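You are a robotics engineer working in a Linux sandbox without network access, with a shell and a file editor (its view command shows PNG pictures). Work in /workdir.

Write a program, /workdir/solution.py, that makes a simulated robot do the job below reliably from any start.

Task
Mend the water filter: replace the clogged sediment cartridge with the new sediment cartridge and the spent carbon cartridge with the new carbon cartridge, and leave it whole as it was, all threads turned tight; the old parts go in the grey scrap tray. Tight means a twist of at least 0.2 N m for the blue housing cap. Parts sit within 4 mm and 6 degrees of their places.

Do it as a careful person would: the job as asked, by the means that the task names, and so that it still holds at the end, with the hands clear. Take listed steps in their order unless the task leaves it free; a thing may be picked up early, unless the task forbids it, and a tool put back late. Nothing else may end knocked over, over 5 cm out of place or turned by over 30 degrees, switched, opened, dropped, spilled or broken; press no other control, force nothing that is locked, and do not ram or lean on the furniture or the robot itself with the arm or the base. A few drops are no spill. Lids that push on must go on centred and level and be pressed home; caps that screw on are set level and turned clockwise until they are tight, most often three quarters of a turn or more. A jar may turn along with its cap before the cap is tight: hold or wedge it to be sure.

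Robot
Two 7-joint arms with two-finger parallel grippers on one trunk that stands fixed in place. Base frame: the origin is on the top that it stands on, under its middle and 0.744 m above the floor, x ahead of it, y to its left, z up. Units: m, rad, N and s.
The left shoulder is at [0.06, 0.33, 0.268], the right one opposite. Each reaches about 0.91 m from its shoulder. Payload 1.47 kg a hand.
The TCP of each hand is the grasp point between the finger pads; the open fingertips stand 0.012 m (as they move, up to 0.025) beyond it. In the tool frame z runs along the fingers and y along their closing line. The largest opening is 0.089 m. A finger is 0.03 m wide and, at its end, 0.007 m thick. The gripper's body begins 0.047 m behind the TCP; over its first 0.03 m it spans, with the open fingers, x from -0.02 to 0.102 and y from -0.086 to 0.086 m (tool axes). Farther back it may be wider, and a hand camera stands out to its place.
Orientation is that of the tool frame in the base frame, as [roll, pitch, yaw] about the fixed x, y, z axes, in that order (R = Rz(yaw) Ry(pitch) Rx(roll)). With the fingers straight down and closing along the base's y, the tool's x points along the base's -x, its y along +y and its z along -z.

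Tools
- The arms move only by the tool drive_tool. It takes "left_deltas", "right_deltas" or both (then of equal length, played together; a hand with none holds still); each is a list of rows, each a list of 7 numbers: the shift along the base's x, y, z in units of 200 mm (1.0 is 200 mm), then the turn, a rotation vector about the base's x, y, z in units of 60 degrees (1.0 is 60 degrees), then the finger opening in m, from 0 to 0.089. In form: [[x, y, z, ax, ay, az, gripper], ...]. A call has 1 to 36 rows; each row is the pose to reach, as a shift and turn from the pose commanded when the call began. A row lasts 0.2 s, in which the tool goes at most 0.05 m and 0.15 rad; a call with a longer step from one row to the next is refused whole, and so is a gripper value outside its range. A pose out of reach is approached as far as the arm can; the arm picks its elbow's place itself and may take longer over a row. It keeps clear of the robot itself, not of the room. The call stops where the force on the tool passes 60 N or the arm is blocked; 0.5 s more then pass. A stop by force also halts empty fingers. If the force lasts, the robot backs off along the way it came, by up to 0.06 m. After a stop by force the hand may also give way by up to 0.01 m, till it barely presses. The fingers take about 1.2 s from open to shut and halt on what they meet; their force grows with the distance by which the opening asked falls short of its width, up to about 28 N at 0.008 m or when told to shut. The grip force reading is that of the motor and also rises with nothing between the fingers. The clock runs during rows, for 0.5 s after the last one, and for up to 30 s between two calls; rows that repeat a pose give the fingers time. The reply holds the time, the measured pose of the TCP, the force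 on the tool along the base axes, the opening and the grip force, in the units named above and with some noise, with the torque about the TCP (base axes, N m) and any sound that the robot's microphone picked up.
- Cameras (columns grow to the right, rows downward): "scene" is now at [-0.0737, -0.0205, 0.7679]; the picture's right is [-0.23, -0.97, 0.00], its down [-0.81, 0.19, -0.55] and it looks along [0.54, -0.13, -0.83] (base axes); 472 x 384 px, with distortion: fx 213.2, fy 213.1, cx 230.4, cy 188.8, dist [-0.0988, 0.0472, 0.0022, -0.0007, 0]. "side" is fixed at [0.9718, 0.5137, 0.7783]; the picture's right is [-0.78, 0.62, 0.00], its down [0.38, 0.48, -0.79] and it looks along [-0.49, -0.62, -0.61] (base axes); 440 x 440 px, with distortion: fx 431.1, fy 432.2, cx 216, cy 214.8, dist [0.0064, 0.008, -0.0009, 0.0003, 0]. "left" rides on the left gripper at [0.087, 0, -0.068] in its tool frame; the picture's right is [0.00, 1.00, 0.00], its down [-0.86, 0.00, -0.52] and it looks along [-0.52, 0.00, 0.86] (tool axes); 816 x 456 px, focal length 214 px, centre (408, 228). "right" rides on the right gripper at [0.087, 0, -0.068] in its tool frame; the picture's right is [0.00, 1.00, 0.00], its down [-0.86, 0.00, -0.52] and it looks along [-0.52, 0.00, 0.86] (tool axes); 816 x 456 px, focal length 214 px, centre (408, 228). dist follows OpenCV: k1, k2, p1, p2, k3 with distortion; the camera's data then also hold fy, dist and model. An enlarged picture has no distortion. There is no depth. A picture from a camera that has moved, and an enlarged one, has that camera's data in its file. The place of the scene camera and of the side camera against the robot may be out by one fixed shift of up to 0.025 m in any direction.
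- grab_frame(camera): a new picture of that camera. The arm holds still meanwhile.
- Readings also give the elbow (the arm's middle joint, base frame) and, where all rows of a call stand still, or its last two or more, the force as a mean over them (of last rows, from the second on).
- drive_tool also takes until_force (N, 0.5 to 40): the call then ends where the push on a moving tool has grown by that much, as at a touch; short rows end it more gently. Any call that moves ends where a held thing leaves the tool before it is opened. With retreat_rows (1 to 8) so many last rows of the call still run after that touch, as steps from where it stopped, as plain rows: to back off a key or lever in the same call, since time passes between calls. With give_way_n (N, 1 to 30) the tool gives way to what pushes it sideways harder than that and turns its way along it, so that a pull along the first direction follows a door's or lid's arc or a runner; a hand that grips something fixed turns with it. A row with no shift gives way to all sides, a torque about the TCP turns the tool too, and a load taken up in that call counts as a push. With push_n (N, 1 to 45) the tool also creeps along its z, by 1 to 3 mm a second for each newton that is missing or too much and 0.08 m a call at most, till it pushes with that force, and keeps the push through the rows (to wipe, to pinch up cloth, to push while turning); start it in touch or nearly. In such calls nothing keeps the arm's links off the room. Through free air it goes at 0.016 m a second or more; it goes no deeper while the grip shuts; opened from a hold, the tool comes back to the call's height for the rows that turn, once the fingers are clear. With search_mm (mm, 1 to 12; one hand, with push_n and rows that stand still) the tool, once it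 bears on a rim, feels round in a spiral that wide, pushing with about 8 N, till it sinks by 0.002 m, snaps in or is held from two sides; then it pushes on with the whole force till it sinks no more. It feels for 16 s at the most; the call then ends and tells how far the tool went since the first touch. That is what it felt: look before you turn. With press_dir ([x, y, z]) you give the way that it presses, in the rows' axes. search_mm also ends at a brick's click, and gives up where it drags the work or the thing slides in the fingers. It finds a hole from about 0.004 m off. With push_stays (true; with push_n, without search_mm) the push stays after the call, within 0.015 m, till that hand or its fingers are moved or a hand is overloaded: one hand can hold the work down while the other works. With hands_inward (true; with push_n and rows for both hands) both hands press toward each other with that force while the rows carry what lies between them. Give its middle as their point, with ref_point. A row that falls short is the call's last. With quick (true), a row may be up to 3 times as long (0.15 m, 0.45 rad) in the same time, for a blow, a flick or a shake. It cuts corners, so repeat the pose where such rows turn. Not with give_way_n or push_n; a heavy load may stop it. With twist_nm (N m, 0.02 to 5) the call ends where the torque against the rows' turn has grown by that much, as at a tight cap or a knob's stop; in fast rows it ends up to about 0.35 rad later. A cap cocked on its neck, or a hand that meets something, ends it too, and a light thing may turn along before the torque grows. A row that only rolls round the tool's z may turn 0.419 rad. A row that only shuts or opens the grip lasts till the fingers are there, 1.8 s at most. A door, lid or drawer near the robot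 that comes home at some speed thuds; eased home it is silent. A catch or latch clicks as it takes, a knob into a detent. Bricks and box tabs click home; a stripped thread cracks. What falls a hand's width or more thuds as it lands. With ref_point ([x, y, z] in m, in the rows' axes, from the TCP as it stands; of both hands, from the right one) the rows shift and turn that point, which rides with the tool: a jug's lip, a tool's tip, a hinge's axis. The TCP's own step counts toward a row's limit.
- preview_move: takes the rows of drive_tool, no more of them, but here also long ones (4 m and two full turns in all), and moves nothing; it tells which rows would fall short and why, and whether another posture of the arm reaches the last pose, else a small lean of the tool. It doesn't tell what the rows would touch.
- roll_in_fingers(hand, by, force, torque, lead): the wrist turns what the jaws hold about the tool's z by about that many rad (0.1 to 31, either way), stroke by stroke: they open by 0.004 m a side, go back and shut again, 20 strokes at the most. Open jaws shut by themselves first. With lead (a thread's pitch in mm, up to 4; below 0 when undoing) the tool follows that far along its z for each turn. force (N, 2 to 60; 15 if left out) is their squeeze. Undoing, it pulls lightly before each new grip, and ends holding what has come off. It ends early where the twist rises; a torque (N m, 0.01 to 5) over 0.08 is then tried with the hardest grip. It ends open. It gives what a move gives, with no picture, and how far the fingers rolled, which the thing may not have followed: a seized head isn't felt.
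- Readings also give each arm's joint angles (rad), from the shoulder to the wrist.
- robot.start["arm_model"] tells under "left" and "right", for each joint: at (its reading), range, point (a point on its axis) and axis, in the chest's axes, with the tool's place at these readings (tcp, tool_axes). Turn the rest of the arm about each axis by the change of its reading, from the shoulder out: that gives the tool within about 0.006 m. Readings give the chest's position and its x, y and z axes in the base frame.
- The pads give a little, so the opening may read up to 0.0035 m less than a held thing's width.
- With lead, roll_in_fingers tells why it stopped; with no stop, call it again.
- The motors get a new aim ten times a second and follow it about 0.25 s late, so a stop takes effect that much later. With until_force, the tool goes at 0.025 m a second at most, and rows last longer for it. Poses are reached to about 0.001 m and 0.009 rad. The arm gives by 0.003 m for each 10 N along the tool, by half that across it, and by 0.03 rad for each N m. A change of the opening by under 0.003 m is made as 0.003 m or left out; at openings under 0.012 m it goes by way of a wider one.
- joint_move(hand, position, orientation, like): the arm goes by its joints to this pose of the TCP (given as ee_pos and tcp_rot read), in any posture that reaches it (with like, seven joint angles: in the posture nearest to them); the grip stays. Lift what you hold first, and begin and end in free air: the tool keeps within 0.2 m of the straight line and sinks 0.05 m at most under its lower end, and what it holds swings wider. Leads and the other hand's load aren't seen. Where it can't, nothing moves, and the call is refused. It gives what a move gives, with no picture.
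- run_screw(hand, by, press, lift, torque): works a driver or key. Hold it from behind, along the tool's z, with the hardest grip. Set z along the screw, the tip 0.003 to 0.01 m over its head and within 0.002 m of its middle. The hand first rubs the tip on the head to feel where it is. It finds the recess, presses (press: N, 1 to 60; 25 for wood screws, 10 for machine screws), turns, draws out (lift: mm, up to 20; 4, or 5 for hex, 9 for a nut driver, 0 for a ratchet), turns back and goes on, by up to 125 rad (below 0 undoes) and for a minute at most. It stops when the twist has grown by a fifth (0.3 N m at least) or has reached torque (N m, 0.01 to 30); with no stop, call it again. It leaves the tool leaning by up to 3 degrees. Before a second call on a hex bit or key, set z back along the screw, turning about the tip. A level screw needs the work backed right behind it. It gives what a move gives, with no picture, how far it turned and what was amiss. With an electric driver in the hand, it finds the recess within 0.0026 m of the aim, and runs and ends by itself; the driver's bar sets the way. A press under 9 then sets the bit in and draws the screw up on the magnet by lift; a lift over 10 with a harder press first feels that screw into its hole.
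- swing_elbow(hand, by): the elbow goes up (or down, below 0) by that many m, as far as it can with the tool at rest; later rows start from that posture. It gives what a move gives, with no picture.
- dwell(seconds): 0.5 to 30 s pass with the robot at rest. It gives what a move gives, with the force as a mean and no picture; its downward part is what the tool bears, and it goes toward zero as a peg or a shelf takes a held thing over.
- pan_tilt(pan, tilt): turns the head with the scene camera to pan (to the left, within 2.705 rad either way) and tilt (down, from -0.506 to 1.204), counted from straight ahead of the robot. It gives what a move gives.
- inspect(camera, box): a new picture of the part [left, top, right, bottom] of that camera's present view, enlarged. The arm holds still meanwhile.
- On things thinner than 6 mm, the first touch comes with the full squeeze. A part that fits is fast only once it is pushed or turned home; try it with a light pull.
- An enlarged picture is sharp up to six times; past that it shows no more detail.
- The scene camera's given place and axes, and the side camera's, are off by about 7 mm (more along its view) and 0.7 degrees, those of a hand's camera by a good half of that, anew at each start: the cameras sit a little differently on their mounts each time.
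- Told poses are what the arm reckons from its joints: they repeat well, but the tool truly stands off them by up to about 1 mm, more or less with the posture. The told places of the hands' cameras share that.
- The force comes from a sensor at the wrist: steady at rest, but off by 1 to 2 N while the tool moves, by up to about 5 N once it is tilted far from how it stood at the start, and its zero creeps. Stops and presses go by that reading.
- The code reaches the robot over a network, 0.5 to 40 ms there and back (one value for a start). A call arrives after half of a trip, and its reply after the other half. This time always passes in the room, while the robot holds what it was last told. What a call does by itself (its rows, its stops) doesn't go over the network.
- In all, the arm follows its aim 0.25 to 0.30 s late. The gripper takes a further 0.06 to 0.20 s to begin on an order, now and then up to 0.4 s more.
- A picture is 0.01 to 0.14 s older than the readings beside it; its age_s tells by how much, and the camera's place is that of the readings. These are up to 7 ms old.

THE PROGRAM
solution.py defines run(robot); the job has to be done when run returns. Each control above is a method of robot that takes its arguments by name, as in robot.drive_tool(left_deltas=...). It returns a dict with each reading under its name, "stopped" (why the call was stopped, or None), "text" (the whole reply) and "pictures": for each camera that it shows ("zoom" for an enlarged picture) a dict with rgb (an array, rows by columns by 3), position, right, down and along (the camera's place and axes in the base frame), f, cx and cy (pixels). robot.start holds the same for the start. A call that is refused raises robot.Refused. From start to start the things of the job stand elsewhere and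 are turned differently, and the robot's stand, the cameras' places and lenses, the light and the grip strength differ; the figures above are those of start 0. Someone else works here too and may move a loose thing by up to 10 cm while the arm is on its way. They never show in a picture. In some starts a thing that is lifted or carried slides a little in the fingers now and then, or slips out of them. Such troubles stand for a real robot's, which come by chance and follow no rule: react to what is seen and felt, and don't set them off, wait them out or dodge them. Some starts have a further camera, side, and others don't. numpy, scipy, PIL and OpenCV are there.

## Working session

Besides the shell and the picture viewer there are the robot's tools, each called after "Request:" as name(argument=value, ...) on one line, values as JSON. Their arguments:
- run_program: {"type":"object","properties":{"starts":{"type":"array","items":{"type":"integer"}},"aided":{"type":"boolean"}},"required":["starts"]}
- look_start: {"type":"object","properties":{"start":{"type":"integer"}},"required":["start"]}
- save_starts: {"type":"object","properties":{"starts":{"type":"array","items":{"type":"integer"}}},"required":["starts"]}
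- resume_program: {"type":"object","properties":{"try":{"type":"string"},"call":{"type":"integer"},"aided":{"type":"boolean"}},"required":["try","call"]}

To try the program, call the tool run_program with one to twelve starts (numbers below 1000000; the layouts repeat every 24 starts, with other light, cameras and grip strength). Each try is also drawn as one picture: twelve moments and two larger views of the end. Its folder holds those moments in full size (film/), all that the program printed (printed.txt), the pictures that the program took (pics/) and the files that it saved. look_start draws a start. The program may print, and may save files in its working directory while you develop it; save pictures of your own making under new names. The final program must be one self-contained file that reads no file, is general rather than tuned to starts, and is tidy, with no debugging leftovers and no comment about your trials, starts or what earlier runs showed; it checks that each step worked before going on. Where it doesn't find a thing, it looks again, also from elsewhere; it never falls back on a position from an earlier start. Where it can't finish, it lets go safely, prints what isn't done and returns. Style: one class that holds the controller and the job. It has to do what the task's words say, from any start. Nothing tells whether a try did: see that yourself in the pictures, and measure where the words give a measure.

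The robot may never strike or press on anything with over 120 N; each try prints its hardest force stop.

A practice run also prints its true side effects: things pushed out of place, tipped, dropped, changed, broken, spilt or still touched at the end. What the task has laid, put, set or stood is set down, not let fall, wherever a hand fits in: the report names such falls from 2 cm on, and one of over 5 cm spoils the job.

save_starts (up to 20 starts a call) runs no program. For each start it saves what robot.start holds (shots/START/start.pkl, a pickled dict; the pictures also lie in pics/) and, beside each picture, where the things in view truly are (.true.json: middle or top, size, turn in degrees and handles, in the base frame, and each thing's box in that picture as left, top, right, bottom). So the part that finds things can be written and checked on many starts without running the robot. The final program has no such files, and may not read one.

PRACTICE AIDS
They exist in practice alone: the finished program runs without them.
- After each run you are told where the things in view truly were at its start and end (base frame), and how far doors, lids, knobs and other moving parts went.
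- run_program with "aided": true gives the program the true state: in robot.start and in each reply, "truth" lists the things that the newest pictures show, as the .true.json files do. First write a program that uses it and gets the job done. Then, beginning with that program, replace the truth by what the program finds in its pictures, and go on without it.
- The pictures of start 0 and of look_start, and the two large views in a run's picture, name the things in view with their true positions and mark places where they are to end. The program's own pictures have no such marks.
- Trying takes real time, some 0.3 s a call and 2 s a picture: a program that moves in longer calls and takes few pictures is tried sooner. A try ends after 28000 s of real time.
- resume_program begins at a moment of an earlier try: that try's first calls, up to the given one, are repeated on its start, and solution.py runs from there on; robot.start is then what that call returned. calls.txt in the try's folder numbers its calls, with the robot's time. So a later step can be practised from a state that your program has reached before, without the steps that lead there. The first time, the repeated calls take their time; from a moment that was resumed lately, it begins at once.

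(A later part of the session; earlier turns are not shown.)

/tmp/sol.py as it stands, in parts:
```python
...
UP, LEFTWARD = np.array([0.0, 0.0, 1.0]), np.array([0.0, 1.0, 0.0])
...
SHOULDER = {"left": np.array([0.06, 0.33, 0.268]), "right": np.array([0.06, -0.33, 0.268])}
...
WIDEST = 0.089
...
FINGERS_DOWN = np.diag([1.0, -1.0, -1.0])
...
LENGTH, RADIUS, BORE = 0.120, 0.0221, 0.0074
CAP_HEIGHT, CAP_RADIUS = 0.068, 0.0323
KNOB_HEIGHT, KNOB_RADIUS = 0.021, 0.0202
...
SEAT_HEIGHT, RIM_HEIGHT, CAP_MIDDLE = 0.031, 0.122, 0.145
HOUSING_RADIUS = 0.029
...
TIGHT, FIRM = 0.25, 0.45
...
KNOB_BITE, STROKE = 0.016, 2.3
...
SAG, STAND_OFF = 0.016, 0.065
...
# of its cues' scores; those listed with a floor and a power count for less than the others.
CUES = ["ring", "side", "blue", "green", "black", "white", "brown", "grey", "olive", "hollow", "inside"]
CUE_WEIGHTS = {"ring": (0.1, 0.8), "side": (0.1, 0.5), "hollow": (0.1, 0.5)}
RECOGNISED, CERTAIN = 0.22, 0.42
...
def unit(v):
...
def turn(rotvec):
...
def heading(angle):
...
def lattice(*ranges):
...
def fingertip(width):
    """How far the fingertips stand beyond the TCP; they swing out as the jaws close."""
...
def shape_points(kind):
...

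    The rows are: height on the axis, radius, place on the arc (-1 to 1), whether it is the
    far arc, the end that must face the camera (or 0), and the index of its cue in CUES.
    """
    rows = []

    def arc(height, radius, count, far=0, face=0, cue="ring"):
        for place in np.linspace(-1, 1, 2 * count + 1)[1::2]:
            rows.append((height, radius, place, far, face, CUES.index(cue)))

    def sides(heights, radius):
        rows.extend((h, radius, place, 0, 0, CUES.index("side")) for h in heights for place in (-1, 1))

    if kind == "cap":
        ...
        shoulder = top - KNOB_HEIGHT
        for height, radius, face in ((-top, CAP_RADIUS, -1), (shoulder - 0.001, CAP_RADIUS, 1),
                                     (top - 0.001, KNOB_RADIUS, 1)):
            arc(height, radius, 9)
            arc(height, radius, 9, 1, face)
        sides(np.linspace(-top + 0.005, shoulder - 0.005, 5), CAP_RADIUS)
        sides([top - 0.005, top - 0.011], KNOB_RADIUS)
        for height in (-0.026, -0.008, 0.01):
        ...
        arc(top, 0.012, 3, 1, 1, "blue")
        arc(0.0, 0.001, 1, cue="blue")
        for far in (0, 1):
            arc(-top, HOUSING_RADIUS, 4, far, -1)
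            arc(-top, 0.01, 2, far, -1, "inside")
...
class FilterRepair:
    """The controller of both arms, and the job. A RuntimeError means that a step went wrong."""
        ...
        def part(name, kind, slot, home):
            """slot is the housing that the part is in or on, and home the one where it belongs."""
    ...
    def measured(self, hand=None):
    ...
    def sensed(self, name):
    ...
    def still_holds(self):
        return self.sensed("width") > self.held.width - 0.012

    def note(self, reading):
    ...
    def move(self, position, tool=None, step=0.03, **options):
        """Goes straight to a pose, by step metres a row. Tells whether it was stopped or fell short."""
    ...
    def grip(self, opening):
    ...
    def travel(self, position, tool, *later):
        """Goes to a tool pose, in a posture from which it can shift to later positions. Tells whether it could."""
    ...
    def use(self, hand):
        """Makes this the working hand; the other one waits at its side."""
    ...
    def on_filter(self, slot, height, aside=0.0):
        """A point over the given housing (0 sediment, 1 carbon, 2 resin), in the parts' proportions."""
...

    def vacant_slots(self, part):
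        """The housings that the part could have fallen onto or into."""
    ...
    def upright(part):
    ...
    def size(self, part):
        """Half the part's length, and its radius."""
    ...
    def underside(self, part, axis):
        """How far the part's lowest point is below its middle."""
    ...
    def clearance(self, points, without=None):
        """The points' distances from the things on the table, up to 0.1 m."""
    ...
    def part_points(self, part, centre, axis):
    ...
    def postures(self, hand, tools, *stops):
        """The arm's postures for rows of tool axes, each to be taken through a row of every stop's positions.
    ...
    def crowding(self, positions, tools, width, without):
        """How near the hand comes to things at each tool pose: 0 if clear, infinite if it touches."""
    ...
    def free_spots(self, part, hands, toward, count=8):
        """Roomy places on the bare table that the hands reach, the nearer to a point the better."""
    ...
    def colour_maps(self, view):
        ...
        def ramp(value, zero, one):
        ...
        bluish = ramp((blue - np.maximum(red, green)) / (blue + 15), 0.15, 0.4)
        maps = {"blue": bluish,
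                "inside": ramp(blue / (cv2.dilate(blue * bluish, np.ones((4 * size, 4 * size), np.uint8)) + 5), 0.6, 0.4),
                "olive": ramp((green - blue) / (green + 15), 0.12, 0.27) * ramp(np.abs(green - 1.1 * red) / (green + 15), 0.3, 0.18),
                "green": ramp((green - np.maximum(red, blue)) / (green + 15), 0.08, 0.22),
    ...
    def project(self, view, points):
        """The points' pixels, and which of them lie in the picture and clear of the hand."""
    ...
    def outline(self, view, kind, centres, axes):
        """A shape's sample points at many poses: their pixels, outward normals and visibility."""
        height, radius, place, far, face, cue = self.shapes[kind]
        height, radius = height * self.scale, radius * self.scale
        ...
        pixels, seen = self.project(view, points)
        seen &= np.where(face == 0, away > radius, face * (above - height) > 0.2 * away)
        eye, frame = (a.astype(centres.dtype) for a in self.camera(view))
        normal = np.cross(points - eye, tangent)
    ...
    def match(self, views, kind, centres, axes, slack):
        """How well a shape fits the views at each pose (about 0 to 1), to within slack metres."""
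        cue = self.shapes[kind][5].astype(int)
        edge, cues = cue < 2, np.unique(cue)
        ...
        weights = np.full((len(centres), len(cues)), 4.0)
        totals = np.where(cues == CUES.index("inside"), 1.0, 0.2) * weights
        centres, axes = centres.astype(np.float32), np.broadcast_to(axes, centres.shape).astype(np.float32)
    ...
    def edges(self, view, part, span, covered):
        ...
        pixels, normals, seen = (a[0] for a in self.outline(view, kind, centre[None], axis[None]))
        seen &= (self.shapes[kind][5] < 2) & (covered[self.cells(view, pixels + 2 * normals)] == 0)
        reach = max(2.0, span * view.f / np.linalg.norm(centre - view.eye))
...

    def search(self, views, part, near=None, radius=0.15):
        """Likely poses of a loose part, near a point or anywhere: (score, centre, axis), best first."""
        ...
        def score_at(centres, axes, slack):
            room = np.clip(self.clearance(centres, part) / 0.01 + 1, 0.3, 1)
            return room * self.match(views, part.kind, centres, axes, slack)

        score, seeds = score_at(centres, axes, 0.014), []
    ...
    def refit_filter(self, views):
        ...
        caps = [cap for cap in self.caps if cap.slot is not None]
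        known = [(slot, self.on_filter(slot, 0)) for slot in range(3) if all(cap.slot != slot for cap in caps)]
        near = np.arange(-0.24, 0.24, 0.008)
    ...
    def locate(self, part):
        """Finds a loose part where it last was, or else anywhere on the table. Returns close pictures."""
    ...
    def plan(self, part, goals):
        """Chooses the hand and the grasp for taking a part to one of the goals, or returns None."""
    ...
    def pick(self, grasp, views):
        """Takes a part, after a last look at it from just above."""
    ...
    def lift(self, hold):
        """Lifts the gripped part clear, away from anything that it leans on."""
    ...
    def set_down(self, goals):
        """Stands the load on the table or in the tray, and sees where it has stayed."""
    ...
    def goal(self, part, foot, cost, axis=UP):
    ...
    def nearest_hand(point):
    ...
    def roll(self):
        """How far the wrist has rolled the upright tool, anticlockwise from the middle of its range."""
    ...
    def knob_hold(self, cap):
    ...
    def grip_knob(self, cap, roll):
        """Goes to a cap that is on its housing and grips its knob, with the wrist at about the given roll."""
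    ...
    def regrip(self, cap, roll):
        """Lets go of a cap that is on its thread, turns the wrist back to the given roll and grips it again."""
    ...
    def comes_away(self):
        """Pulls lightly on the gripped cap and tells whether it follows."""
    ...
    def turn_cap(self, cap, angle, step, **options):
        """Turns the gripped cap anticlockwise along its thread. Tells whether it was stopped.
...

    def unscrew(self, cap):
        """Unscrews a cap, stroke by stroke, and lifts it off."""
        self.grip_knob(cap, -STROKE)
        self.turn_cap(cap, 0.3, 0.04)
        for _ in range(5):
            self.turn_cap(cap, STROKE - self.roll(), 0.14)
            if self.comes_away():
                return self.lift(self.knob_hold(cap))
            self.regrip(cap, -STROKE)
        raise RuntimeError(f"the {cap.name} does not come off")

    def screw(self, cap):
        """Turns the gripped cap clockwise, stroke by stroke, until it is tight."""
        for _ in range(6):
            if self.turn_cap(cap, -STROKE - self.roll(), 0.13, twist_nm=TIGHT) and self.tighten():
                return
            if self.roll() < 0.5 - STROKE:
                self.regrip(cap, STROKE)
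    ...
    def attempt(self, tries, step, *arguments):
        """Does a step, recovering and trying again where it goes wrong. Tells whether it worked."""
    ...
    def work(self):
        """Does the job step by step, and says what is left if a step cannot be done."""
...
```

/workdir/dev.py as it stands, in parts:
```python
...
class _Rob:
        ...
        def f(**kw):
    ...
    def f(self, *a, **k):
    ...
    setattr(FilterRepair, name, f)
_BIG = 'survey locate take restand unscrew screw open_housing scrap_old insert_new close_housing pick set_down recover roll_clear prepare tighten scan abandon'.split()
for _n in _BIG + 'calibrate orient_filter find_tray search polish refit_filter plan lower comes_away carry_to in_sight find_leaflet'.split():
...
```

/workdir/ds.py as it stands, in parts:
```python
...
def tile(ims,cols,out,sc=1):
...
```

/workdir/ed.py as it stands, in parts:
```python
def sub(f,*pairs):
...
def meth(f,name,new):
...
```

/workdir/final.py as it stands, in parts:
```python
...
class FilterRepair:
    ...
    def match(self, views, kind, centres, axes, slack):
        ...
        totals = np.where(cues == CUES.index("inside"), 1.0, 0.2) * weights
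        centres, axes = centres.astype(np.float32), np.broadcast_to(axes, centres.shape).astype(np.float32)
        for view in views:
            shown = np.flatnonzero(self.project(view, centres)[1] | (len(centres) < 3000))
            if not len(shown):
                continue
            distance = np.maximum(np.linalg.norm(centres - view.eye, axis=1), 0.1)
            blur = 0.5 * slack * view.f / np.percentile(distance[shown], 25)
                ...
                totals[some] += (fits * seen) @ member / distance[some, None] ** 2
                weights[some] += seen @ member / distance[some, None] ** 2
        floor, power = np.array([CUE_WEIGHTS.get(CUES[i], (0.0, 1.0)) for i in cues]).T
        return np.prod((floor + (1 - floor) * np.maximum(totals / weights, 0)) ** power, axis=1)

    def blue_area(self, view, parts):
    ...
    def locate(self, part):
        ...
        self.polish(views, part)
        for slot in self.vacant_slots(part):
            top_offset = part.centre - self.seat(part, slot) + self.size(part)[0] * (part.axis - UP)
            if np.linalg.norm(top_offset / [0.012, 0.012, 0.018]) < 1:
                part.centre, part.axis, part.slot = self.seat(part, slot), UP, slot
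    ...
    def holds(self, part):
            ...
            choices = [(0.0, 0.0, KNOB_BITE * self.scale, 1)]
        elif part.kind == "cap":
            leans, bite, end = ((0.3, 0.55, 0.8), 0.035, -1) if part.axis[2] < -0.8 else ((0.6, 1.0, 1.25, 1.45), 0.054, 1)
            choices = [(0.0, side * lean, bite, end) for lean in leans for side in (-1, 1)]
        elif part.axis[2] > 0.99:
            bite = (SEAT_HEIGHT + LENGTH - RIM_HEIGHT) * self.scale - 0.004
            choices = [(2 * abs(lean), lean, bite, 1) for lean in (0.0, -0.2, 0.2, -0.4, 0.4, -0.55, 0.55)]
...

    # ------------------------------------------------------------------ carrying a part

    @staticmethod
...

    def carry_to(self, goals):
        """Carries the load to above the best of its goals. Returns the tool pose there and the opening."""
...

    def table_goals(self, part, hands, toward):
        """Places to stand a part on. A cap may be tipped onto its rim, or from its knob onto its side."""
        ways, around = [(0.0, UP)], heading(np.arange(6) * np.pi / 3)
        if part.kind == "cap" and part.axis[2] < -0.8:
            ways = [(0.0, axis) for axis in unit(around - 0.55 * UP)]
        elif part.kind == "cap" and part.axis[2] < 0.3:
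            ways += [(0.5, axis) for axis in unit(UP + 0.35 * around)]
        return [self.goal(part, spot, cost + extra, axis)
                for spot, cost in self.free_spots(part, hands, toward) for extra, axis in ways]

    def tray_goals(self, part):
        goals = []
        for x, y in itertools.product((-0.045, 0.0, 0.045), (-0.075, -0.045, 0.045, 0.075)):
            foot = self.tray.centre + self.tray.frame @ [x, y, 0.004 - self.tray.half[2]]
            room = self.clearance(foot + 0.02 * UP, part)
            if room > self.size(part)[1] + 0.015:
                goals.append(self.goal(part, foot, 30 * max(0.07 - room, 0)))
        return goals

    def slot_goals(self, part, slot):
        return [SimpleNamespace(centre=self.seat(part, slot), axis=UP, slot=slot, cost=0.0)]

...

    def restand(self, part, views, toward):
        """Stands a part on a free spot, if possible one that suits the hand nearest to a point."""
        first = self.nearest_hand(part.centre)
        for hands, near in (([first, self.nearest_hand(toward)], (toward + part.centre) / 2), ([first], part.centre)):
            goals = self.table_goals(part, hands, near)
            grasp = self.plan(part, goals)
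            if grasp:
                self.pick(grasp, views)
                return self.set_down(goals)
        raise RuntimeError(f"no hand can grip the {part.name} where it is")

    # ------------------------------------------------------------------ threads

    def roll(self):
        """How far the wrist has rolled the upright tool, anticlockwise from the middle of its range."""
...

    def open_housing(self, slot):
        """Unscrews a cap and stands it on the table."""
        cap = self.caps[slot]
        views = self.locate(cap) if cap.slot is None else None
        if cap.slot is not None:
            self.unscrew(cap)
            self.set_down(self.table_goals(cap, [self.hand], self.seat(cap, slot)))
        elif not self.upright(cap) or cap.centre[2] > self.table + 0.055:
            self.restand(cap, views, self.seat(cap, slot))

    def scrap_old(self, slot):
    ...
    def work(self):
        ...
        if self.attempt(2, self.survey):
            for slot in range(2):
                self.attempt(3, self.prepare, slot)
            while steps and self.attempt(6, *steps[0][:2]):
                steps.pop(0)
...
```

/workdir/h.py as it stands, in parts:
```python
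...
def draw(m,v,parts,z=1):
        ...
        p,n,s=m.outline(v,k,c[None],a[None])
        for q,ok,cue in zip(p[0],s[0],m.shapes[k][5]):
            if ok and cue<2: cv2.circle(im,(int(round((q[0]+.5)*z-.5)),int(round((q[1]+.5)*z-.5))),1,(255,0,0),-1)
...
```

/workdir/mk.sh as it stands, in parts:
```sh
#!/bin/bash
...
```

View /workdir/v/a.png

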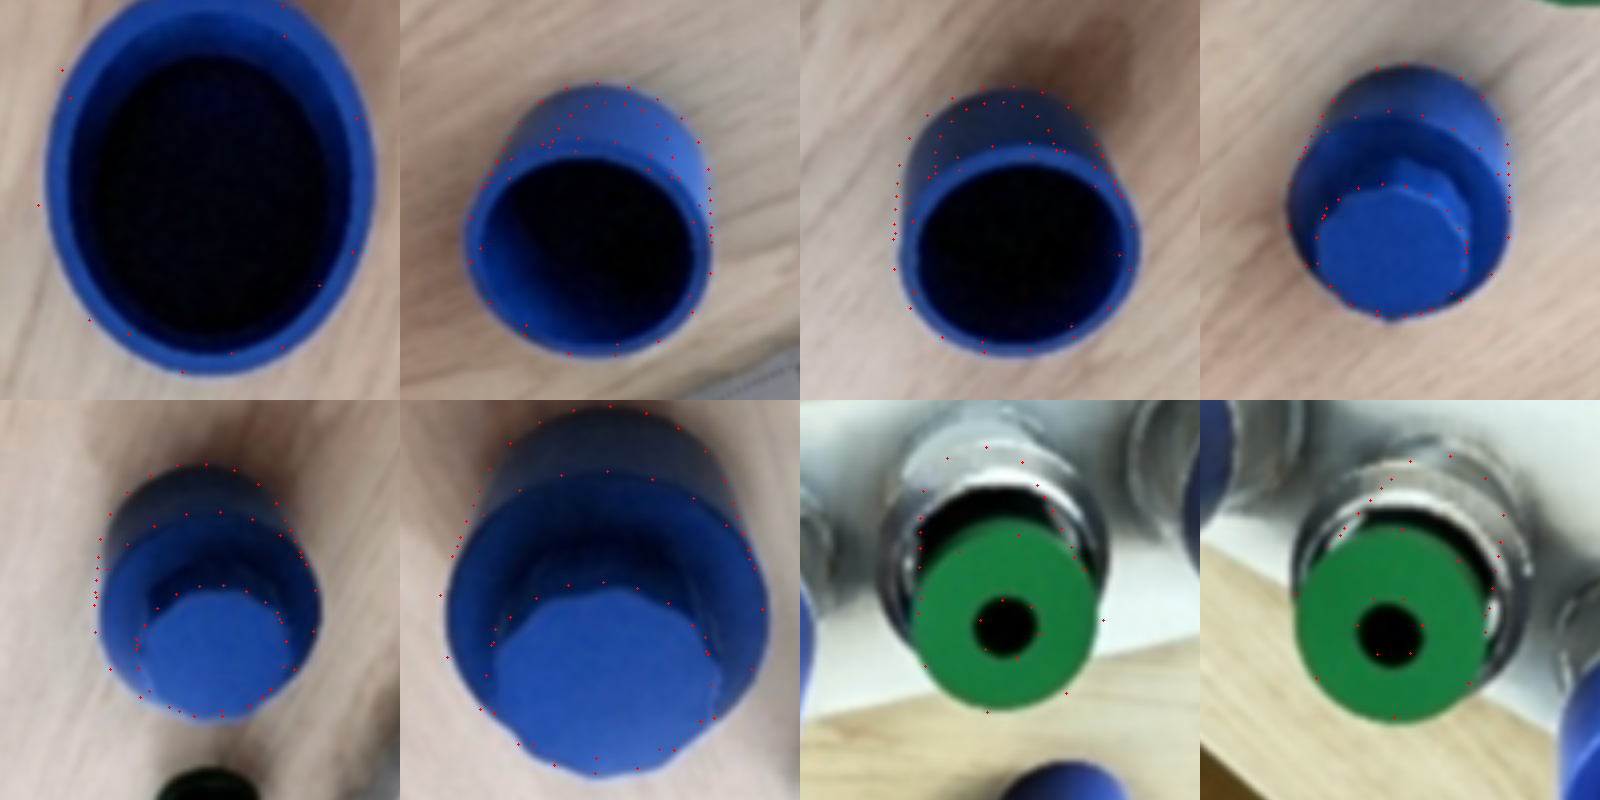

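```bash
cd /workdir && cat > t16.py <<'EOF'
# replay close searches of runs: true score / best false score
from rp import *
import re
from multiprocessing import Pool
def one(d):
    r,s=re.search(r'(\d+)_start(\d+)',d).groups()
    V,M=run_of(s,r); M.pop('leaflet',None); M.setdefault('scenery',[]); pics=[]; out=[]
    for l in open(d+'/log.txt'):
        m=re.search(r'#(\d+) pic',l)
        if m: pics.append(int(m[1]))
        if '> locate' in l or '> scan' in l: pics=[]
        m=re.search(r'= search <(.*?) \[.*?> (\[.*?\])? ?->',l)
        if m:
            if m[2] and pics:
                j=job(V,M,pics[-1]); p=[x for x in j.parts if x.name==m[1]][0]; vs=[view(j,V,n) for n in pics]
                F=j.search(vs,p,np.array(m[2][1:-1].split(),float))
                T=[t for n in pics for t in V[n]['truth'] or [] if t['name']==(p.name if p.kind!='cap' else 'blue housing cap')]
                T=[t for t in T if all(np.linalg.norm(o.centre-t['centre'])>.03 for o in j.caps if o is not p)]
                def ok(f):
                    tilt=np.degrees(np.arccos(f[2][2] if p.kind=='cap' else abs(f[2][2])))
                    return any(np.linalg.norm(f[1]-t['centre'])<.015 and abs(tilt-(t['tilt'] if p.kind=='cap' else min(t['tilt'],180-t['tilt'])))<20 for t in T)
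                a=max([f[0] for f in F if ok(f)] or [0]); b=max([f[0] for f in F if not ok(f)] or [0])
                out.append('%s%d:%s%d/%d'%('*' if b>a else '',pics[-1],'C' if p.kind=='cap' else p.name[0]+p.name[4],a*100,b*100))
            pics=[]
    return f'{r}/{s} '+' '.join(out)
if __name__=='__main__':
    D=[d for a in sys.argv[1:] for d in sorted(glob.glob(f'runs/{a}')) if os.path.exists(d+'/data.pkl')]
    for o in Pool(2).imap(one,D): print(o,flush=True)
EOF
export OMP_NUM_THREADS=1; time python3 t16.py '017_start1[134]' 017_start3 015_start11
cat > /tmp/e.py <<'EOF'
import sys; sys.path.insert(0,'/workdir')
from ed import *
sub('00','''    far arc, the end that must face the camera (or 0), and the index of its cue in CUES.
    """
    rows = []

    def arc(height, radius, count, far=0, face=0, cue="ring"):
        for place in np.linspace(-1, 1, 2 * count + 1)[1::2]:
            rows.append((height, radius, place, far, face, CUES.index(cue)))

    def sides(heights, radius):
        rows.extend((h, radius, place, 0, 0, CUES.index("side")) for h in heights for place in (-1, 1))
''','''    far arc, the index of its cue in CUES, the end that must face the camera (or 0), and the
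    least slope of the line of sight toward that end.
    """
    rows = []

    def arc(height, radius, count, far=0, face=0, cue="ring", slope=0.2):
        for place in np.linspace(-1, 1, 2 * count + 1)[1::2]:
            rows.append((height, radius, place, far, CUES.index(cue), face, slope * abs(face)))

    def sides(heights, radius, face=0):
        rows.extend((h, radius, place, 0, CUES.index("side"), face, -0.4) for h in heights for place in (-1, 1))
''','''        for height, radius, face in ((-top, CAP_RADIUS, -1), (shoulder - 0.001, CAP_RADIUS, 1),
                                     (top - 0.001, KNOB_RADIUS, 1)):
            arc(height, radius, 9)
            arc(height, radius, 9, 1, face)
''','''        for height, face in ((-top, -1), (shoulder - 0.001, 1)):
            arc(height, CAP_RADIUS, 9)
            arc(height, CAP_RADIUS, 9, 1, face)
        for far, slope in ((0, -1.2), (1, 0.2)):
            arc(top - 0.001, KNOB_RADIUS, 9, far, 1, slope=slope)
''','sides([top - 0.005, top - 0.011], KNOB_RADIUS)','sides([top - 0.005, top - 0.011], KNOB_RADIUS, 1)',
'''        arc(0.0, 0.001, 1, cue="blue")
''','''        arc(top, 0.008, 3, 1, 1, "outside", 0.6)
        arc(0.0, 0.001, 1, 1, 1, "blue", -0.7)
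''','arc(-top, HOUSING_RADIUS, 4, far, -1)','arc(-top, CAP_RADIUS - 0.004, 4, far, -1)',
'"hollow", "inside"]','"hollow", "inside", "outside"]','"hollow": (0.1, 0.5)}','"hollow": (0.1, 0.5), "outside": (0.1, 0.5)}')
sub('30','''        maps = {"blue": bluish,
                "inside": ramp(blue / (cv2.dilate(blue * bluish, np.ones((4 * size, 4 * size), np.uint8)) + 5), 0.6, 0.4),
''','''        shaded = ramp(blue / (cv2.dilate(blue * bluish, np.ones((4 * size, 4 * size), np.uint8)) + 5), 0.6, 0.4)
        maps = {"blue": bluish, "inside": shaded, "outside": 1 - shaded,
''','height, radius, place, far, face, cue = self.shapes[kind]','height, radius, place, far, cue, face, slope = self.shapes[kind]',
'''        seen &= np.where(face == 0, away > radius, face * (above - height) > 0.2 * away)
''','''        seen &= ((far > 0) | (away > radius)) & (face * (above - height) >= slope * away)
        for slot in self.open_slots() if kind != "cap" else []:
            x, y, z = np.moveaxis(points - self.on_filter(slot, RIM_HEIGHT).astype(points.dtype), -1, 0)
            seen &= (z > 0) | (np.hypot(x, y) > HOUSING_RADIUS * self.scale)
''','cue = self.shapes[kind][5].astype(int)','cue = self.shapes[kind][4].astype(int)','(self.shapes[kind][5] < 2)','(self.shapes[kind][4] < 2)',
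'cues == CUES.index("inside")','cues >= CUES.index("inside")')
sub('20','''    def vacant_slots(''','''    def open_slots(self):
        return [slot for slot in range(3) if all(cap.slot != slot for cap in self.caps)]

    def vacant_slots(''')
sub('40','''for slot in range(3) if all(cap.slot != slot for cap in caps)]''','''for slot in self.open_slots()]''',
'''            room = np.clip(self.clearance(centres, part) / 0.01 + 1, 0.3, 1)
            return room * self.match(views, part.kind, centres, axes, slack)
''','''            return self.plausibility(part, centres, axes, slack) * self.match(views, part.kind, centres, axes, slack)
''','''    def search(self''','''    def plausibility(self, part, centres, axes, slack):
        """From 0 to 1: lower where the part would reach into something, or hover with nothing to rest on."""
        radius = RADIUS * self.scale
        cores = centres + np.array([-1, 0, 1])[:, None, None] * (self.size(part)[0] - radius) * axes
        gap = self.clearance(cores, part).min(axis=0) - radius
        hover = np.minimum(centres[:, 2] - self.underside(part, axes) - self.table, gap) - 0.015
        return np.clip(1 - np.maximum(-gap - 0.004 - slack, hover) / 0.015, 0.3, 1)

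    def search(self''')
sub('10','''        return self.sensed("width") > self.held.width - 0.012
''','''        return self.sensed("width") > self.held.width - 0.012 and self.sensed("grasp_force") > 8
''')
meth('70','unscrew','''
    def unscrew(self, cap):
        """Unscrews a cap, stroke by stroke, and lifts it off. A cap that binds is first run in a little."""
        self.grip_knob(cap, -STROKE)
        self.turn_cap(cap, 0.3, 0.04)
        for _ in range(6):
            binds = self.sensed("wrist_torque")[2] < -FIRM
            if binds or self.turn_cap(cap, STROKE - self.roll(), 0.14, twist_nm=FIRM):
                self.regrip(cap, 0.8)
                self.turn_cap(cap, -STROKE - self.roll(), 0.13, twist_nm=TIGHT)
                self.turn_cap(cap, 0.5, 0.04)
            elif self.comes_away():
                return self.lift(self.knob_hold(cap))
            else:
                self.regrip(cap, -STROKE)
        raise RuntimeError(f"the {cap.name} does not come off")
''')
s=open('/workdir/h.py').read().replace('m.shapes[k][5]','m.shapes[k][4]'); open('/workdir/h.py','w').write(s)
EOF
python3 /tmp/e.py; time python3 t16.py '017_start1[134]' 017_start3 015_start11
```

```text
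017/11 28:ns75/40 32:nc73/33 106:ns76/44 134:C59/46 155:C84/71 *159:C0/50 *177:C0/51 195:C50/50 209:C61/51 232:C66/41 242:C66/47
017/13 25:ns70/37 31:nc70/3 *97:C0/49 *104:C0/62 *392:ns0/73 *420:C0/60 *538:nc0/78 565:C63/44
017/14 24:ns79/24 31:nc55/4 *132:ns0/74 *160:C0/60 *273:nc0/79 *304:nc27/32 *330:nc0/38 *336:nc0/38 *342:nc0/37 *354:nc27/32 *380:nc0/38 *386:nc0/40 *392:nc0/28 401:C61/58 409:C62/27 413:C59/26
017/3 *24:ns0/66 49:ns65/37 55:ns60/44 59:ns67/43 63:nc70/24 141:ns65/32 169:C67/29 333:nc72/8 *364:nc28/31 *397:nc28/32 425:C66/29
015/11 26:ns73/39 33:nc66/25 *94:cg41/46 100:cg45/43 139:cg65/33 149:cg69/21 173:cg76/19 202:ns72/23 *221:ns0/48 231:ns47/34 *243:ns0/35 *250:ns0/58 *256:ns0/44 *283:ns0/42 *294:ns0/23 *316:ns0/23 *325:ns0/25 *336:ns0/34 *363:ns0/26 *372:ns0/28 *378:ns0/24 *384:ns0/39 393:ns43/39 402:ns50/38 413:ns47/47 *423:ns0/32 *433:ns0/48 *459:ns0/31 *472:ns0/29 *485:ns0/23 *492:ns0/53 *499:ns0/39 *508:ns47/49 *519:ns0/42 *526:ns0/57 *532:ns0/49 *560:ns0/19 *571:ns0/18 *582:ns0/19 *589:ns0/44 *598:ns0/41 *604:ns0/45
017/11 28:ns76/28 32:nc73/33 106:ns76/37 134:C59/49 155:C90/44 159:C63/60 177:C65/61 195:C64/59 209:C72/31 232:C79/40 242:C79/38
017/13 25:ns70/26 31:nc70/3 *97:C0/43 *104:C0/32 *392:ns0/73 *420:C0/61 *538:nc0/78 *565:C63/73
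017/14 24:ns79/22 31:nc55/4 *132:ns0/74 *160:C0/60 *273:nc0/79 304:nc72/10 *330:nc0/10 *336:nc0/9 *342:nc0/10 354:nc70/5 *380:nc0/9 *386:nc0/9 *392:nc0/8 401:C61/43 409:C62/30 413:C58/45
017/3 *24:ns65/66 49:ns64/32 55:ns61/29 59:ns68/40 63:nc70/35 141:ns63/38 169:C67/33 333:nc72/7 364:nc68/6 397:nc62/6 425:C66/32
015/11 26:ns73/30 33:nc66/25 94:cg70/12 100:cg70/9 139:cg65/33 149:cg69/21 173:cg76/19 202:ns72/24 *221:ns0/43 *231:ns0/35 *243:ns0/35 *250:ns0/42 *256:ns0/43 *283:ns0/42 *294:ns0/20 *316:ns0/24 *325:ns0/24 *336:ns0/28 *363:ns0/26 *372:ns0/28 *378:ns0/25 *384:ns0/34 *393:ns0/42 *402:ns0/36 *413:ns0/27 *423:ns0/31 *433:ns0/30 *459:ns0/30 *472:ns0/22 *485:ns0/26 *492:ns0/34 *499:ns0/37 *508:ns0/46 *519:ns0/43 *526:ns0/37 *532:ns0/45 *560:ns0/16 *571:ns0/16 *582:ns0/17 *589:ns0/41 *598:ns0/42 *604:ns0/45
real	1m34.997s
user	2m14.737s
sys	0m0.642s

real	1m39.676s
user	2m19.547s
sys	0m0.520s
```

```bash
cd /workdir && cat > t17.py <<'EOF'
# t17.py START@RUN partindex n1,n2 : search and draw best hypotheses
from rp import *
ims=[]
for a in sys.argv[1:]:
    s,k,ns=a.split(':'); V,M=run_of(*s.split('@')); M.pop('leaflet',None); M.setdefault('scenery',[]); ns=[int(n) for n in ns.split(',')]
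    j=job(V,M,ns[-1]); p=j.parts[int(k)]; vs=[view(j,V,n) for n in ns]; F=j.search(vs,p,p.centre)
    print(a,[(t['centre'],t['tilt']) for t in V[ns[-1]]['truth'] or [] if t['name']==(p.name if p.kind!='cap' else 'blue housing cap')])
    for f in F[:4]: print('  %.2f'%f[0],f[1].round(3),f[2].round(2))
    for v in vs[-2:]:
        im=draw(j,v,[(p.kind,*F[0][1:])],3); q=(j.project(v,F[0][1][None])[0][0]*3).astype(int).clip(0,[2440,1360])
        ims.append(cv2.copyMakeBorder(im,180,180,180,180,0)[q[1]:q[1]+360,q[0]:q[0]+360])
tile(ims,4,'v/a.png',1)
EOF
grep -n "#56[0-5] pic" runs/017_start13/log.txt; grep "#\(21[5-9]\|22[01]\|50[0-8]\) pic" runs/015_start11/log.txt | cut -c1-200
```

```text
710: #561 pic 
717:   #563 pic 
719:   #565 pic 
   #218 pic TRUE new sediment[0.617, -0.003, 0.02]y-8t90
   #221 pic 
   #502 pic 
   #505 pic 
   #508 pic 
```

```bash
cd /workdir && python3 t17.py 13@017:1:563,565 11@017:0:157,159 11@015:3:218,221 11@015:3:502,505,508
```

```text
13@017:1:563,565 [([0.575, -0.136, 0.155], 0), ([0.393, -0.068, 0.033], 0), ([0.544, 0.048, 0.155], 0)]
  0.73 [ 0.53  -0.028  0.202] [-0.33  0.18  0.92]
  0.64 [ 0.393 -0.068  0.041] [-0.   -0.02  1.  ]
  0.64 [ 0.393 -0.068  0.041] [ 0.02 -0.02  1.  ]
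  0.64 [ 0.393 -0.068  0.039] [-0.02 -0.03  1.  ]
11@017:0:157,159 [([0.359, 0.103, 0.032], 180), ([0.613, 0.044, 0.151], 0), ([0.603, 0.134, 0.151], 0)]
  0.63 [0.361 0.103 0.045] [ 0.08 -0.02 -1.  ]
  0.63 [0.361 0.103 0.045] [ 0.05  0.03 -1.  ]
  0.61 [0.358 0.104 0.048] [-0.1   0.06 -0.99]
  0.56 [0.364 0.099 0.042] [ 0.45 -0.37 -0.82]
11@015:3:218,221 [([0.617, -0.003, 0.02], 90)]
  0.43 [0.423 0.072 0.075] [ 0.41 -0.69  0.59]
  0.37 [0.506 0.04  0.07 ] [-0.46 -0.85  0.25]
  0.36 [0.533 0.103 0.06 ] [ 0.63 -0.17  0.76]
  0.30 [0.545 0.072 0.08 ] [-0.57 -0.6   0.56]
11@015:3:502,505,508 [([0.617, -0.003, 0.02], 90)]
  0.46 [0.539 0.107 0.088] [0.2  0.14 0.97]
  0.30 [0.496 0.077 0.066] [-0.5  -0.55  0.67]
  0.27 [0.477 0.118 0.045] [-0.91  0.17  0.39]
  0.27 [0.492 0.113 0.062] [-0.51  0.22  0.83]
```

View /workdir/v/a.png

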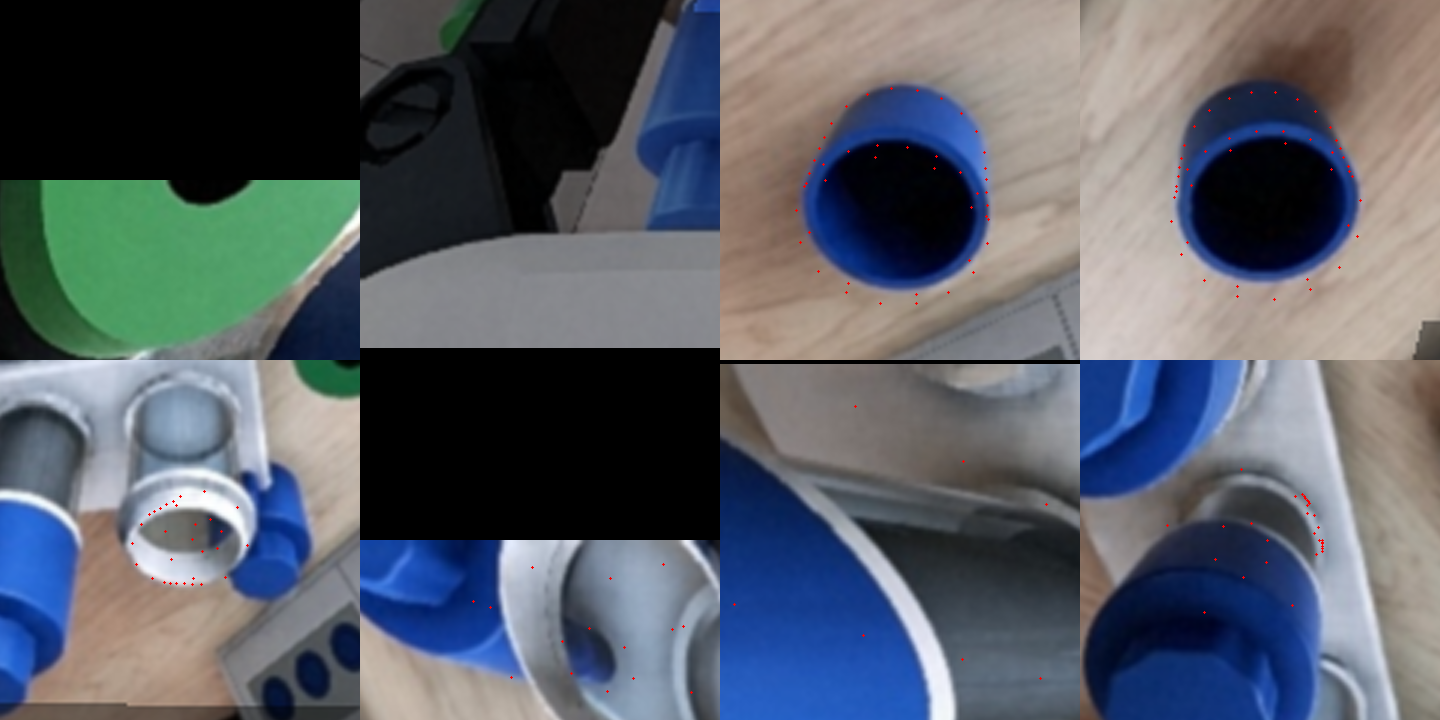

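```bash
cd /workdir && cat > /tmp/e.py <<'EOF'
import sys; sys.path.insert(0,'/workdir')
from ed import *
sub('30','''        centres, axes = centres.astype(np.float32), np.broadcast_to(axes, centres.shape).astype(np.float32)
''','''        centres, axes = centres.astype(np.float32), np.broadcast_to(axes, centres.shape).astype(np.float32)
        in_view = np.zeros(len(centres))
''','''np.linalg.norm(centres - view.eye, axis=1), 0.1)''','''np.linalg.norm(centres - view.eye, axis=1), 0.15)''',
'''                weights[some] += seen @ member / distance[some, None] ** 2
''','''                weights[some] += seen @ member / distance[some, None] ** 2
                in_view[some] += seen[:, edge].mean(axis=1)
''','''        return np.prod((floor + (1 - floor) * np.maximum(totals / weights, 0)) ** power, axis=1)
''','''        score = np.prod((floor + (1 - floor) * np.maximum(totals / weights, 0)) ** power, axis=1)
        return score * np.minimum(in_view / 0.6, 1)
''')
sub('40','''        hover = np.minimum(''','''        for slot in self.vacant_slots(part):
            gap[np.linalg.norm(centres - self.seat(part, slot), axis=1) < (0.04 if part.kind == "cap" else 0.008)] = 0
        hover = np.minimum(''')
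meth('40','search','''
    def rate(self, views, part, centres, axes, slack):
        return self.plausibility(part, centres, axes, slack) * self.match(views, part.kind, centres, axes, slack)

    def search(self, views, part, near=None, radius=0.15):
        """Likely poses of a loose part, near a point or anywhere: (score, centre, axis), best first."""
        if near is None:
            places = lattice(np.arange(-0.02, 0.95, 0.012), np.arange(-0.62, 0.62, 0.012), [0.0])
        else:
            places = near * [1, 1, 0] + lattice(*[np.arange(-radius, radius + 0.001, 0.01)] * 2, [0.0])
        places = places.reshape(-1, 3)
        ways = np.vstack([UP, heading(np.arange(10) * np.pi / 10)])
        ways = np.vstack([ways, -ways]) if part.kind == "cap" else ways
        leaning = [unit(UP + slope * heading(np.arange(16) * np.pi / 8)) for slope in (0.35, 0.9, 2.2)]
        ways = np.vstack([ways, *leaning])
        axes = np.repeat(ways, len(places), axis=0)
        centres = np.tile(places, (len(ways), 1))
        centres[:, 2] = self.table + 0.005 + self.underside(part, axes)
        rests = (axes[:, 2] % 1 == 0) | (np.abs(self.clearance(centres + 0.04 * axes, part) - 0.02) < 0.025)
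        centres, axes = centres[rests], axes[rests]
        score, seeds = self.rate(views, part, centres, axes, 0.014), []
        for _ in range(16 if near is None else 8):
            best = np.argmax(score)
            seeds.append((centres[best], axes[best], self.table))
            alike = np.linalg.norm(centres - centres[best], axis=1) < (0.04 if near is None else 0.02)
            score[alike & (np.abs(axes[:, 2] - axes[best, 2]) < 0.3)] = -1
        for seat in (self.seat(part, slot) for slot in self.vacant_slots(part)):
            seeds.append((seat, UP, seat[2] - self.size(part)[0]))
        return self.climb(views, part, seeds)

    def climb(self, views, part, seeds, brood=100):
        """Improves (centre, axis, floor) guesses by ever finer random steps: each as it rests, and free to tilt."""
        centres, axes, floors = (np.repeat(column, 2 * brood, axis=0) for column in zip(*seeds))
        free = np.tile(np.repeat([0, 1], brood), len(seeds))
        for spread in (0.015, 0.012, 0.009, 0.006, 0.004, 0.003, 0.002, 0.0015, 0.001):
            shifts, swings = self.random.normal(0, spread, (2, len(centres), 3))
            shifts[::brood] = swings[::brood] = swings[free == 0, :2] = 0
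            centres, axes = centres + shifts, Rotation.from_rotvec(17 * swings).apply(axes)
            lowest = floors + self.underside(part, axes)
            centres[:, 2] = np.clip(centres[:, 2], lowest - 0.002, lowest + 0.008 + 0.028 * free)
            score = self.rate(views, part, centres, axes, min(0.003 + spread, 0.014)) * (1 - 0.05 * free)
            best = np.repeat(score.reshape(-1, brood).argmax(axis=1) + np.arange(0, len(score), brood), brood)
            score, centres, axes = score[best], centres[best], axes[best]
        return sorted(zip(score[::brood], centres[::brood], axes[::brood]), key=lambda found: -found[0])
''')
s=open('/workdir/t16.py').read()
s=s.replace("T=[t for n in pics for t in V[n]['truth'] or [] if t['name']==(p.name if p.kind!='cap' else 'blue housing cap')]","T=[t for n in sorted(V) if n<pics[-1]+15 for t in V[n]['truth'] or [] if t['name']==(p.name if p.kind!='cap' else 'blue housing cap')]").replace("for o in j.caps if o is not p)]","for o in j.caps if o is not p)][-6:]")
open('/workdir/t16.py','w').write(s)
EOF
python3 /tmp/e.py; export OMP_NUM_THREADS=1; time python3 t16.py '017_start*' '015_start[01569]' '015_start1[029]'
```

```text
017/11 28:ns73/27 32:nc72/9 106:ns73/37 134:C61/36 155:C85/62 159:C61/56 177:C61/51 195:C60/35 209:C71/31 232:C75/38 242:C75/36
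017/13 25:ns70/27 31:nc70/6 97:C60/19 104:C62/30 392:ns73/35 *420:C0/61 *538:nc0/78 565:C63/28
017/14 24:ns78/21 31:nc56/4 *132:ns70/74 *160:C0/59 *273:nc0/79 304:nc71/6 *330:nc0/9 *336:nc0/9 *342:nc0/10 354:nc70/10 *380:nc0/10 *386:nc0/9 *392:nc0/8 401:C62/62 409:C58/31 413:C58/58
017/16 30:ns69/26 67:nc64/62 149:ns71/27 176:C56/55 300:nc73/73 328:C52/25
017/17 25:ns68/35 *31:nc67/67 106:ns67/65 138:C68/35 270:nc67/66 296:C67/29
017/2 27:ns49/25 54:nc58/13 170:ns74/32 199:C64/47 *322:nc70/74 349:C67/36
017/3 24:ns67/41 49:ns65/37 55:ns59/32 59:ns66/29 63:nc70/8 141:ns64/36 169:C67/66 333:nc70/7 364:nc64/8 *397:nc59/61 425:C66/30
017/7 25:ns62/16 56:nc70/14 160:ns76/30 188:C54/53 312:nc80/80 341:C53/28
015/0 36:ns40/28 47:ns68/21 54:nc65/19 *143:ns62/63 174:C69/33 320:nc64/6 346:C70/29
015/1 28:ns49/22 52:nc67/14 129:ns79/31 162:C58/56 186:C57/50 196:C57/35 202:C58/52 226:C59/33 336:nc65/61 361:C57/35
015/5 29:ns57/18 51:nc63/7 121:ns76/26 153:C75/39 168:C82/30 183:C82/35 *206:C82/82 223:C85/84 249:C74/34 369:nc66/5 393:C67/36
015/6 29:ns65/22 51:nc67/16 129:ns83/24 154:C57/30 277:nc69/7 300:C55/29 322:C55/30 344:C55/32
015/9 27:ns77/21 34:nc62/61 121:ns76/21 146:C74/39 334:nc64/7 357:C63/37
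015/10 26:ns79/39 35:nc60/17 52:nc54/16 146:ns80/37 202:C66/65 319:nc63/63 351:C65/36 375:C60/59
015/12 27:ns71/30 36:nc70/4 129:ns71/28 165:C55/33 188:C54/26 *203:C65/65 210:C53/32 343:nc74/3 375:C57/32
015/19 30:ns62/19 57:nc64/5 152:ns83/29 176:C78/34 325:nc65/19 356:C67/66/workdir/t16.py:20: RuntimeWarning: invalid value encountered in arccos
  tilt=np.degrees(np.arccos(f[2][2] if p.kind=='cap' else abs(f[2][2])))
/workdir/t16.py:20: RuntimeWarning: invalid value encountered in arccos
  tilt=np.degrees(np.arccos(f[2][2] if p.kind=='cap' else abs(f[2][2])))

real	1m45.151s
user	3m26.131s
sys	0m0.751s
```

```bash
cd /workdir && sed -i "s/np.arccos(f\[2\]\[2\] if p.kind=='cap' else abs(f\[2\]\[2\]))/np.arccos(np.clip(f[2][2] if p.kind=='cap' else abs(f[2][2]),-1,1))/" t16.py && cat > /tmp/e.py <<'EOF'
import sys; sys.path.insert(0,'/workdir')
from ed import *
sub('60','''        elif part.kind == "cap":
            leans, bite, end = ((0.3, 0.55, 0.8), 0.035, -1) if part.axis[2] < -0.8 else ((0.6, 1.0, 1.25, 1.45), 0.054, 1)
            choices = [(0.0, side * lean, bite, end) for lean in leans for side in (-1, 1)]
        elif part.axis[2] > 0.99:
''','''        elif part.kind == "cap" and part.axis[2] < -0.8:
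            choices = [(0.0, side * lean, 0.035, -1) for lean in (0.3, 0.55, 0.8) for side in (-1, 1)]
        elif part.kind == "cap":
            choices = [(0.0, side * lean, 0.054, 1) for lean in (0.6, 1.0, 1.25, 1.45, 1.8, 2.2) for side in (-1, 1)]
        elif self.upright(part):
''')
meth('70','table_goals','''
    def table_goals(self, part, hands, toward):
        """Places to stand a part on. One that does not stand yet may also be laid down with room at its end.

        An upturned cap goes onto its side first, and from there it may be tipped onto its rim.
        """
        ways, around = [(0.0, UP)], heading(np.arange(6) * np.pi / 3)
        lying = unit(around - 0.55 * (part.kind == "cap") * UP)
        if part.axis[2] < -0.8:
            ways = [(0.0, axis) for axis in lying]
        elif not self.upright(part):
            ways += [(5.0, axis) for axis in lying]
            ways += [(0.5, axis) for axis in unit(UP + 0.35 * around) if part.kind == "cap"]
        goals = []
        for (spot, cost), (extra, axis) in itertools.product(self.free_spots(part, hands, toward), ways):
            if axis[2] < 0.5:
                approach = spot + np.outer([0.08, 0.14, 0.2], unit(axis * [1, 1, 0] + UP))
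                extra += 50 * (0.1 - self.clearance(approach, part).min())
            goals.append(self.goal(part, spot, cost + extra, axis))
        return goals
''')
meth('70','restand','''
    def restand(self, part, views, toward):
        """Stands a part on a free spot, if possible one that suits the hand nearest to a point."""
        first = self.nearest_hand(part.centre)
        for hands, near in (([first, self.nearest_hand(toward)], (toward + part.centre) / 2), ([first], part.centre)):
            goals = self.table_goals(part, hands, near)
            grasp = self.plan(part, goals)
            if grasp:
                self.pick(grasp, views)
                self.set_down(goals)
                return
        if part.slot is not None or not self.push_clear(part):
            raise RuntimeError(f"no hand can grip the {part.name} where it is")
''')
sub('60','''    # ------------------------------------------------------------------ carrying a part
''','''    def pushes(self, part):
        """Ways for the closed fingertips to push a part toward more room: (cost, hand, pose, shift), best first."""
        points, angles = self.part_points(part, part.centre, part.axis), np.arange(16) * np.pi / 8
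        upper = points[points[:, 2] > part.centre[2] - 0.005]
        room = sum(self.clearance(upper + way * heading(angles)[:, None], part).min(axis=1) for way in (0.02, 0.06))
        back, depth, lean, skew, roll = np.hsplit(lattice(
            np.arange(0.012, 0.09, 0.007), [0.007, 0.015, 0.03], [0, 0.4, 0.7, 0.9], [-0.8, 0, 0.8], angles[::4]
        ).reshape(-1, 5), 5)
        options = []
        for i in np.argsort(-room)[:4]:
            tools = turn((angles[i] + skew) * UP) @ turn(lean * LEFTWARD) @ turn(roll * UP) @ FINGERS_DOWN
            height = points[:, 2].max() - part.centre[2] - depth + np.abs(tools[:, 2, :2]) @ [[0.015], [0.008]]
            positions = part.centre - back * heading(angles[i]) + height * UP - fingertip(0.0) * tools[:, :, 2]
            shifts = (back + 0.035) * heading(angles[i])
            cost = (self.crowding(positions, tools, 0.0, None) + self.crowding(positions + shifts, tools, 0.0, part)
                    + 20 * (back - 2 * depth - room[i])[:, 0] + self.random.uniform(0, 0.5 * self.setbacks, len(tools)))
            some = np.argsort(cost)[:400]
            for hand in SHOULDER:
                stops = positions[some] + STAND_OFF * UP, positions[some], positions[some] + shifts[some]
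                total = cost[some] + self.postures(hand, tools[some], *stops)[1].min(axis=0)
                options += [(c, hand, (positions[k], tools[k]), shifts[k]) for c, k in zip(total, some) if c < np.inf]
        return sorted(options, key=lambda option: option[0])

    # ------------------------------------------------------------------ carrying a part
''','''    def carry_to(''','''    def push_clear(self, part):
        """Pushes a part away from what hems it in. Tells whether a hand could get behind it."""
        for _, hand, (position, tool), shift in self.pushes(part)[:30:5]:
            self.use(hand)
            self.grip(0.0)
            if self.travel(position + STAND_OFF * UP, tool, position, position + shift):
                if self.move(position, step=0.004, until_force=4):
                    self.shift(0.002 * UP)
                self.shift(shift, step=0.003, until_force=8)
                self.shift(STAND_OFF * UP, step=0.015)
                part.centre = part.centre + 0.05 * unit(shift)
                return True
        return False

    def carry_to(''')
meth('70','prepare','''
    def stand_up(self, part):
        """Finds a loose part and sees to it that it stands on the table, unless it is in a housing."""
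        def stands():
            foot = part.centre[2] - self.size(part)[0] - self.table
            return part.slot is not None or (self.upright(part) and foot < 0.02)

        for _ in range(5):
            views = self.locate(part)
            if not stands():
                self.restand(part, views, self.seat(part, part.home))
            if stands():
                return
        raise RuntimeError(f"the {part.name} does not stay upright")
''')
meth('70','open_housing','''
    def open_housing(self, slot):
        """Unscrews a cap and stands it on the table."""
        cap = self.caps[slot]
        if cap.slot is None:
            self.stand_up(cap)
        if cap.slot is not None:
            self.unscrew(cap)
            self.set_down(self.table_goals(cap, [self.hand], self.seat(cap, slot)))
''')
sub('70','''            for slot in range(2):
                self.attempt(3, self.prepare, slot)
''','''            for part in self.new:
                self.attempt(3, self.stand_up, part)
''')
s=open('/workdir/dev.py').read().replace("roll_clear prepare","push_clear stand_up"); open('/workdir/dev.py','w').write(s)
EOF
python3 /tmp/e.py; cat > e3.py <<'EOF'
# forced drops + undo torque profile
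_lift, _tc = FilterRepair.lift, FilterRepair.turn_cap
def _drop(j, hold):
    _lift(j, hold)
    g = j._g
    if j._left and g.random() < 0.33:
        j._left -= 1
        j.shift(g.uniform(0, 0.04) * UP + (0.04 * UP if j.measured()[0][2] > 0.2 else 0))
        d = g.uniform(0, 0.06) * heading(g.uniform(0, 6.3))
        print('The forced drop', hold.part.name[:14], d.round(2))
        j.held = None
        j.move(j.aim[j.hand][0] + d / 2, turn(g.uniform(0, 0.35) * heading(g.uniform(0, 6.3))) @ j.aim[j.hand][1])
        j.opening[j.hand] = WIDEST
        j.shift(d / 2, step=0.01); j.grip(WIDEST)
        j.held = hold
        j.grip(0.0)
def _turn(j, cap, angle, step, **o):
    if angle == 0.3:
        T = []
        for _ in range(15):
            _tc(j, cap, 0.02, 0.01); T.append(int(j.sensed('wrist_torque')[2] * -100))
        print('undo', T)
        return False
    return _tc(j, cap, angle, step, **o)
FilterRepair.lift, FilterRepair.turn_cap = _drop, _turn
def _exp(j):
    j._g = np.random.default_rng(int(abs(j.measured()[0] @ [1e4, 1e6, 1e8]))); j._left = 2
    j.work()
EOF
./mk.sh e3.py
```

```text
1657 final.py
```

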